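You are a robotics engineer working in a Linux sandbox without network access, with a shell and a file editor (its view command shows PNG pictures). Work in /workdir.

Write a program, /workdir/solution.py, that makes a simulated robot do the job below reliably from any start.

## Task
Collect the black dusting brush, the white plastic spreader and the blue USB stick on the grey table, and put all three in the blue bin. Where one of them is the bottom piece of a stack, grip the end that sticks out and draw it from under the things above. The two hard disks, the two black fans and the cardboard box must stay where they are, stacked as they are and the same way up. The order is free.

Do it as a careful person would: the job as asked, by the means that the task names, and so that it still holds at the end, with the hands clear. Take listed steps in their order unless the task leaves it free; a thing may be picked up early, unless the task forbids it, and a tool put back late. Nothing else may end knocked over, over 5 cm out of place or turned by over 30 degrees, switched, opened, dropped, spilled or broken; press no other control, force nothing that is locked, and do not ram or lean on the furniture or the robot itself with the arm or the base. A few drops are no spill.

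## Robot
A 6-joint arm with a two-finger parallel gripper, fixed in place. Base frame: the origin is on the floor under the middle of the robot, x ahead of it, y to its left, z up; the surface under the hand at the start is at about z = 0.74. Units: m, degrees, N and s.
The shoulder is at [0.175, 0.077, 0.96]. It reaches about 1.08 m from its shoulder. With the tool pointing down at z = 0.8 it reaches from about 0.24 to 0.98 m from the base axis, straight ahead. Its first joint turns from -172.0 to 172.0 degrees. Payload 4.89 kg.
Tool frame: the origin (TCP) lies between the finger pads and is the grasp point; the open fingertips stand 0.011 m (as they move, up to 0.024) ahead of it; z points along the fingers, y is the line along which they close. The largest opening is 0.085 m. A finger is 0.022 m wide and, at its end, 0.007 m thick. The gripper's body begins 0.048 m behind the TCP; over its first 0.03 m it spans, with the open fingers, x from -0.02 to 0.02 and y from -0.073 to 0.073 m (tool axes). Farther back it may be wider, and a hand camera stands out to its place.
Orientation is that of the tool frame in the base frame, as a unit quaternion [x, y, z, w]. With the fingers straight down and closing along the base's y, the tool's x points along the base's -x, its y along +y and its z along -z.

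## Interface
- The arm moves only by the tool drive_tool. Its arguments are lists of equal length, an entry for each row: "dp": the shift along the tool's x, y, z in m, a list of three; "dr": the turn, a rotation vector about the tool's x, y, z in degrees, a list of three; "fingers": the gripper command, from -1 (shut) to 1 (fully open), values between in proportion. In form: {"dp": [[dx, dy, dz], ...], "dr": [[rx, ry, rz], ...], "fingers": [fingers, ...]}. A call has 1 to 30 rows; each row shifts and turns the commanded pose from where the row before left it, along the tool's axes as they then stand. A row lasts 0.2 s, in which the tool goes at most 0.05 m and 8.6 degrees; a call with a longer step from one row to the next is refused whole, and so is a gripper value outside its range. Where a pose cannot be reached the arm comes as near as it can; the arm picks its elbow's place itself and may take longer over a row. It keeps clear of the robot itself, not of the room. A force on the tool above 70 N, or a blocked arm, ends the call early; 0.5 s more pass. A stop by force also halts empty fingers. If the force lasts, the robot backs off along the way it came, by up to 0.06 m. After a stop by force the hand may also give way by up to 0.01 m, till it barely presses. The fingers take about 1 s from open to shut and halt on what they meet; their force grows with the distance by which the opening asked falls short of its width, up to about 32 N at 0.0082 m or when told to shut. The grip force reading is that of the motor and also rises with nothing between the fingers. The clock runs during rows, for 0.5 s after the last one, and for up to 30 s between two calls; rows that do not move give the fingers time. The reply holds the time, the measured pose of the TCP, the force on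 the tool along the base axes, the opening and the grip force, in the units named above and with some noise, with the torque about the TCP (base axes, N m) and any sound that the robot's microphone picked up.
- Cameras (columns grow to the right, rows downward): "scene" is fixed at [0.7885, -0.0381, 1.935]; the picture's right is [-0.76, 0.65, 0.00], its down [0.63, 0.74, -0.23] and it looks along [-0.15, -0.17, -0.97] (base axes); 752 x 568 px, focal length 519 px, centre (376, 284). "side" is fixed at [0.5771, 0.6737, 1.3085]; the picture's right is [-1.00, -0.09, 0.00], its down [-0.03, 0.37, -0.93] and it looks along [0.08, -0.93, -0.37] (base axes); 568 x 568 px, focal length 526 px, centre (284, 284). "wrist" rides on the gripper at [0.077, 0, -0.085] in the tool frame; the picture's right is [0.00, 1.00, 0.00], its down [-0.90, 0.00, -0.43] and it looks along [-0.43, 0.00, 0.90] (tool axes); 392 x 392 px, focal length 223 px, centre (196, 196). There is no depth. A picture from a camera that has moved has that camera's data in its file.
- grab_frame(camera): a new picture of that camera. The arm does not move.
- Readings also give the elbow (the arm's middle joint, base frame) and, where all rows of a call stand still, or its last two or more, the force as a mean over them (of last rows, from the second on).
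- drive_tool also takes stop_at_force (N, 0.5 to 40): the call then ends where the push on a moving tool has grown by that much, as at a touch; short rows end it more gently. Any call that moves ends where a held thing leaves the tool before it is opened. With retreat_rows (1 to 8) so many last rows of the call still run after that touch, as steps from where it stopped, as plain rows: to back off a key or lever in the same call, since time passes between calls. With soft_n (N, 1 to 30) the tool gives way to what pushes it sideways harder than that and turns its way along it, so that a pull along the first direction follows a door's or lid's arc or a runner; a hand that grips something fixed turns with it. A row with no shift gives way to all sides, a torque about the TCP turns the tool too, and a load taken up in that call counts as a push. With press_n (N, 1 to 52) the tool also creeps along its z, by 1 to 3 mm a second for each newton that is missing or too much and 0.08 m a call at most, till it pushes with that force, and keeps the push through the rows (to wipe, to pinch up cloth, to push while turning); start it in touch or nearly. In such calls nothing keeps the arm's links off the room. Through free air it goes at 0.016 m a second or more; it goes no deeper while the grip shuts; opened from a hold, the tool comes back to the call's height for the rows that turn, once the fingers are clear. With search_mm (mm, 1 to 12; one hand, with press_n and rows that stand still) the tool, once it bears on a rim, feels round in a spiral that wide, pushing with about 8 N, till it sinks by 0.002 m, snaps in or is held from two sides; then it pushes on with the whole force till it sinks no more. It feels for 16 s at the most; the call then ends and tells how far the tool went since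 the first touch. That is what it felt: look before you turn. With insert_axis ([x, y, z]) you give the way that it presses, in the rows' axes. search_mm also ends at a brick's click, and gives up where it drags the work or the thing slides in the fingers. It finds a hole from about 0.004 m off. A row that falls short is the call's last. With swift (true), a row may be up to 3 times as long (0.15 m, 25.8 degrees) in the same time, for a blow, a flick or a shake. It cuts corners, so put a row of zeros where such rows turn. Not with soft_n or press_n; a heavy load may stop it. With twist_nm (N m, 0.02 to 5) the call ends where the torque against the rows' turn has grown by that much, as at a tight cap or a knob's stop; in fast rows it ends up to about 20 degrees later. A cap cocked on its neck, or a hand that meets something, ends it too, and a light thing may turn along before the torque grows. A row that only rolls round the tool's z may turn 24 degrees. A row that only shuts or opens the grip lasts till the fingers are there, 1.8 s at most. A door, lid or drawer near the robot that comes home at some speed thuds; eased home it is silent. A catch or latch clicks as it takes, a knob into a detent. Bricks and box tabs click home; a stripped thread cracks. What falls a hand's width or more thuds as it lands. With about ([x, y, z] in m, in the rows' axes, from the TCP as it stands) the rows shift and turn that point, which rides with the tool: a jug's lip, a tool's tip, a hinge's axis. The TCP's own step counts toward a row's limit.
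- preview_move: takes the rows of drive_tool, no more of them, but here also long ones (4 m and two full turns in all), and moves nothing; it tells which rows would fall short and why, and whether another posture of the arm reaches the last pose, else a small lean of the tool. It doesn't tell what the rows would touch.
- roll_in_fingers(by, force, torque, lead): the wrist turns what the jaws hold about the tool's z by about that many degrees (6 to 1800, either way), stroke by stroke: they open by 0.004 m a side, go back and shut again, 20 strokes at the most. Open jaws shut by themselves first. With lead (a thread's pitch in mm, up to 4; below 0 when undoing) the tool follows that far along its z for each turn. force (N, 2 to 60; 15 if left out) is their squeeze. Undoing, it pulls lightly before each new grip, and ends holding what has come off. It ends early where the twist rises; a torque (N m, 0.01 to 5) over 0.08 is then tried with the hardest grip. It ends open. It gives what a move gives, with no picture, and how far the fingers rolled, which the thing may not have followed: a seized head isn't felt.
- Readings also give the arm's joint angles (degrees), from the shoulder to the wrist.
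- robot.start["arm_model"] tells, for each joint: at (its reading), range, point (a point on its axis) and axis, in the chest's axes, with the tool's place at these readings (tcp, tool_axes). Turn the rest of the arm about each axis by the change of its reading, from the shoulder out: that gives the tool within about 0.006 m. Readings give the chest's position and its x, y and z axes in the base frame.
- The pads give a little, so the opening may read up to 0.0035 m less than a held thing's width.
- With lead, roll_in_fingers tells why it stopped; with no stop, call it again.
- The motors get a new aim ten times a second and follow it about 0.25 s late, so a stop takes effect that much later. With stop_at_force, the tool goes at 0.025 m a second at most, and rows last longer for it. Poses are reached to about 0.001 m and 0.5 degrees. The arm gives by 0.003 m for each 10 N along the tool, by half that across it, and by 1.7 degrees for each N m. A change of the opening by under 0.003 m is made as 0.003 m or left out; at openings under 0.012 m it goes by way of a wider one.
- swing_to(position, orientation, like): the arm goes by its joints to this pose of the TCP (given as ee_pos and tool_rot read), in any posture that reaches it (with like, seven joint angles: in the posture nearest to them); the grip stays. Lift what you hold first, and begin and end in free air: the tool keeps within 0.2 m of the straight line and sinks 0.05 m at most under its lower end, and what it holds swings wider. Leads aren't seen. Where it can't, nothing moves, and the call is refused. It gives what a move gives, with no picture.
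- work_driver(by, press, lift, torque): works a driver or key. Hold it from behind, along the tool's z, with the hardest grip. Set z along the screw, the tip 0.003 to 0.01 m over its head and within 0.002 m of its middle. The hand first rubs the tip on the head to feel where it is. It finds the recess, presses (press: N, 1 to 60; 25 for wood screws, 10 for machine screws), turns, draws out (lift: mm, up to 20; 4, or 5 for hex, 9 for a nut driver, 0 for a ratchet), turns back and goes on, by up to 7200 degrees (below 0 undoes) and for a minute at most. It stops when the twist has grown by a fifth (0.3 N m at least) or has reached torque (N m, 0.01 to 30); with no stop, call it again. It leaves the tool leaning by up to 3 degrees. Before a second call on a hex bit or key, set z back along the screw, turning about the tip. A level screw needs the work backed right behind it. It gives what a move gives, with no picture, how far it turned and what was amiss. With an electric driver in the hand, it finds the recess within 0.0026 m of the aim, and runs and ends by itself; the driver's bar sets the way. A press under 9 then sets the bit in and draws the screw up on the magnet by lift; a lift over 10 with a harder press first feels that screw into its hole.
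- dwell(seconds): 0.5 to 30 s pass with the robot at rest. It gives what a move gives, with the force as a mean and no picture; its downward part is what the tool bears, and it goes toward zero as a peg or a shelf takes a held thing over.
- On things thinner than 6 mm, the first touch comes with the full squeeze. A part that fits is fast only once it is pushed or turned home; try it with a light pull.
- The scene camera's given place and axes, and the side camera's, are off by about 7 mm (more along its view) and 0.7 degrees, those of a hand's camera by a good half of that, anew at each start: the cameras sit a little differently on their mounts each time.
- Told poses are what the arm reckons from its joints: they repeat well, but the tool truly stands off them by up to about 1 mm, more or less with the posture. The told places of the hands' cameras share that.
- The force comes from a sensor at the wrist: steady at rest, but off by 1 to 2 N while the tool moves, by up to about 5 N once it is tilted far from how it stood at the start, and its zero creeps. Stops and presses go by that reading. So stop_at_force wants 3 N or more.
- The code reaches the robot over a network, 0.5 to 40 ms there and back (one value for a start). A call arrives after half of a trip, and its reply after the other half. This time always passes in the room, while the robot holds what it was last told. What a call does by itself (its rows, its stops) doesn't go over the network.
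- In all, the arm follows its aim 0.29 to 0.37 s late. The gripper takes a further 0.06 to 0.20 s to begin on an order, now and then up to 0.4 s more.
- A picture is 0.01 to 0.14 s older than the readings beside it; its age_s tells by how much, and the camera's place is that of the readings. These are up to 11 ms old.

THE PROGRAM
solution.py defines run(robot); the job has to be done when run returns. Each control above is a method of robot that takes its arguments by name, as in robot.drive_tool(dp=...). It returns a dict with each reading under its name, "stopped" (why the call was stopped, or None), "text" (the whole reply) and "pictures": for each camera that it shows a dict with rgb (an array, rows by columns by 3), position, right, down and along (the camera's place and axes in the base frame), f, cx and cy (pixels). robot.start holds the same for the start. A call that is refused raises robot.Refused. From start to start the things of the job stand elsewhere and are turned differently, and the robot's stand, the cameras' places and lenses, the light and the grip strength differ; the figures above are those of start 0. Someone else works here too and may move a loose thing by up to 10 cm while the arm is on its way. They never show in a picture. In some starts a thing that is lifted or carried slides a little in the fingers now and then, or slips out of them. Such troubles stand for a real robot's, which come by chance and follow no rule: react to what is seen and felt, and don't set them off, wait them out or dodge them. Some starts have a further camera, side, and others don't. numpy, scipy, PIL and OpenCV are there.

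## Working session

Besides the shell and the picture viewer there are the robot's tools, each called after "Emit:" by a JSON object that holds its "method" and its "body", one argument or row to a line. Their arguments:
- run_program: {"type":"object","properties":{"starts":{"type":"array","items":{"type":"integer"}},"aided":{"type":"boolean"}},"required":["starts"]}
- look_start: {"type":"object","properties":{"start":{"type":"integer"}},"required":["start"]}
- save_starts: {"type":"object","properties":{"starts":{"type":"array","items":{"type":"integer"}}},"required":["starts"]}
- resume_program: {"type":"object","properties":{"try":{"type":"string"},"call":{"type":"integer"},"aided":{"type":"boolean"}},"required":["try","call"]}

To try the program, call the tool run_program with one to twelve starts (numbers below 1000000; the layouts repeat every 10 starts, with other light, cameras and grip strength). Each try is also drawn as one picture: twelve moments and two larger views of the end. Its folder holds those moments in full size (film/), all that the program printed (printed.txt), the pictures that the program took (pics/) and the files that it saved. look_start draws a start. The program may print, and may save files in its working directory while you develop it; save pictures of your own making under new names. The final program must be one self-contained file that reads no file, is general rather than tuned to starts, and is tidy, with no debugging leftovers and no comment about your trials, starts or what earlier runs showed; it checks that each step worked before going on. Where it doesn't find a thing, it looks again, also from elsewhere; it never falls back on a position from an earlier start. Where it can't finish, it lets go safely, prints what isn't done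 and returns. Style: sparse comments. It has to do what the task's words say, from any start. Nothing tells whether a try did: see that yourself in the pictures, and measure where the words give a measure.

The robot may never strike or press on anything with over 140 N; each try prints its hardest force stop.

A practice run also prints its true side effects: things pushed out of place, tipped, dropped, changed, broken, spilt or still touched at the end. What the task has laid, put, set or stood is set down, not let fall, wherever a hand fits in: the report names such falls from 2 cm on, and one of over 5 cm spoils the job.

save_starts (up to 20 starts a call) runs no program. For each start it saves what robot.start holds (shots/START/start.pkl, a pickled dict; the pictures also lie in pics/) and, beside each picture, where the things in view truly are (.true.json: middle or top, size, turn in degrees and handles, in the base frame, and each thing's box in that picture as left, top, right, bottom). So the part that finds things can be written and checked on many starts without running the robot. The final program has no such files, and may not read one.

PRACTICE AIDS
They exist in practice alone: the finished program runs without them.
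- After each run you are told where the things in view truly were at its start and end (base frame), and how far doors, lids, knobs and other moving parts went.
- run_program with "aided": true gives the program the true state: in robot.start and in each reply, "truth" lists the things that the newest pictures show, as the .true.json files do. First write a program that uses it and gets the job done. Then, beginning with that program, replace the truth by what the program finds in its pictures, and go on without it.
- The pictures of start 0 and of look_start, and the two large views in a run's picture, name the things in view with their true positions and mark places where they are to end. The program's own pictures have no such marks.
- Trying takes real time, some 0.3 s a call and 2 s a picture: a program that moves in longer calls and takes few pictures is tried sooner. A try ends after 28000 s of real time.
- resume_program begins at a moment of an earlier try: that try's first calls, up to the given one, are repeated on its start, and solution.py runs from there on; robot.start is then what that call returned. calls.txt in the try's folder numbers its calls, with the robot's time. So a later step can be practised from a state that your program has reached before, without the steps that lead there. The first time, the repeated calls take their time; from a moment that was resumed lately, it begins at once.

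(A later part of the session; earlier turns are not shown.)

View /tmp/m.png

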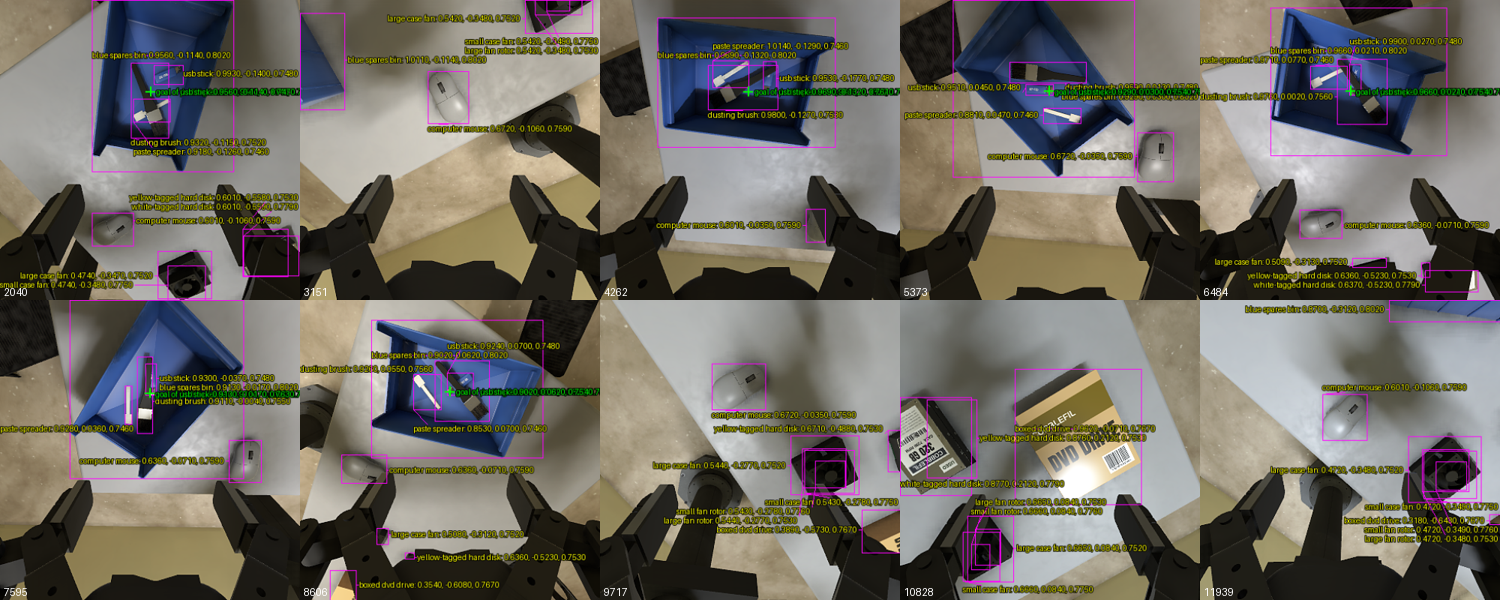

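View /workdir/runs/024_start2040/film.png

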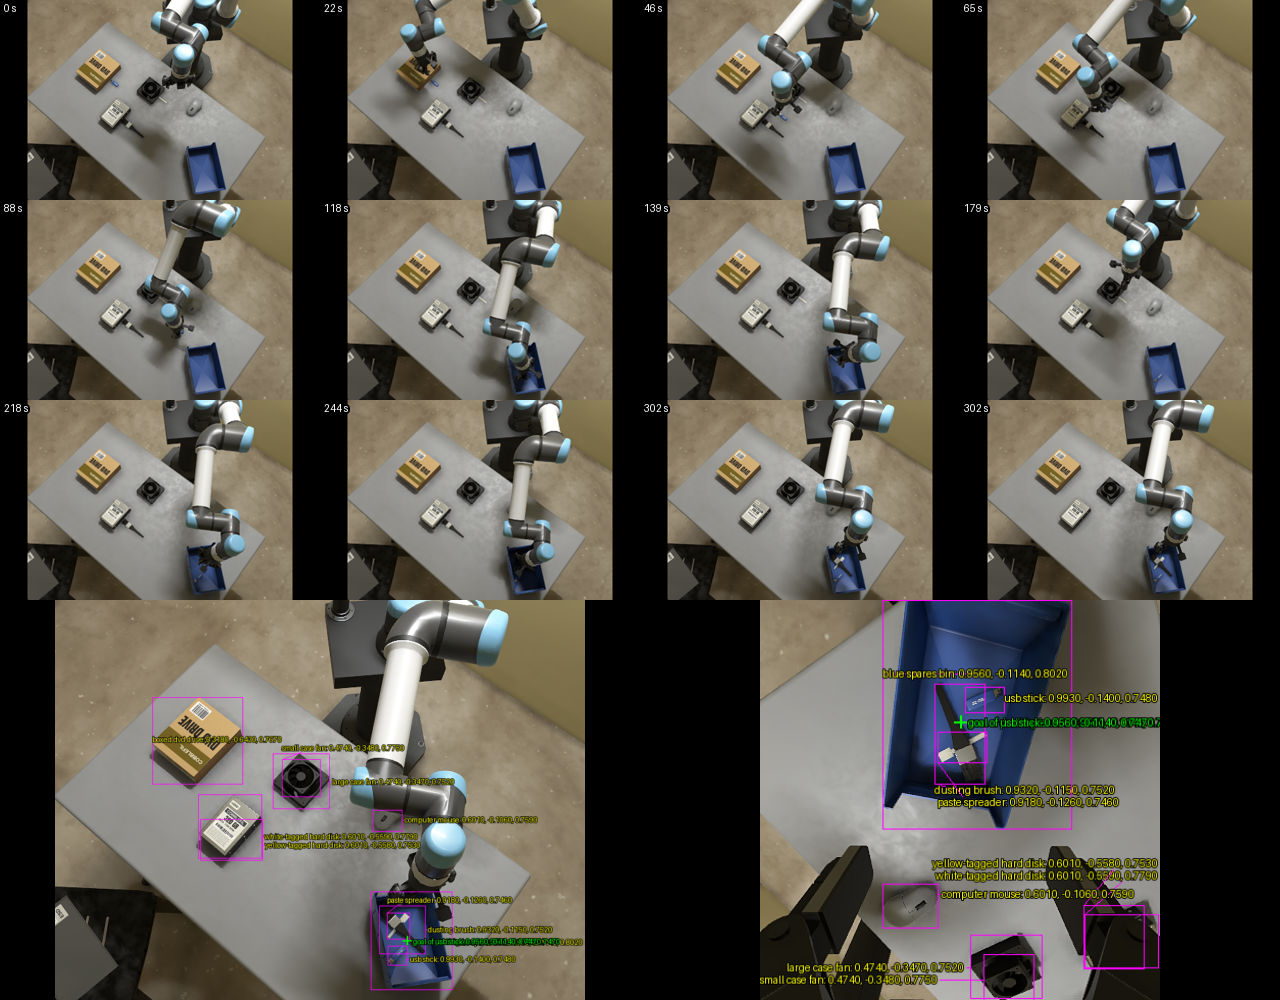

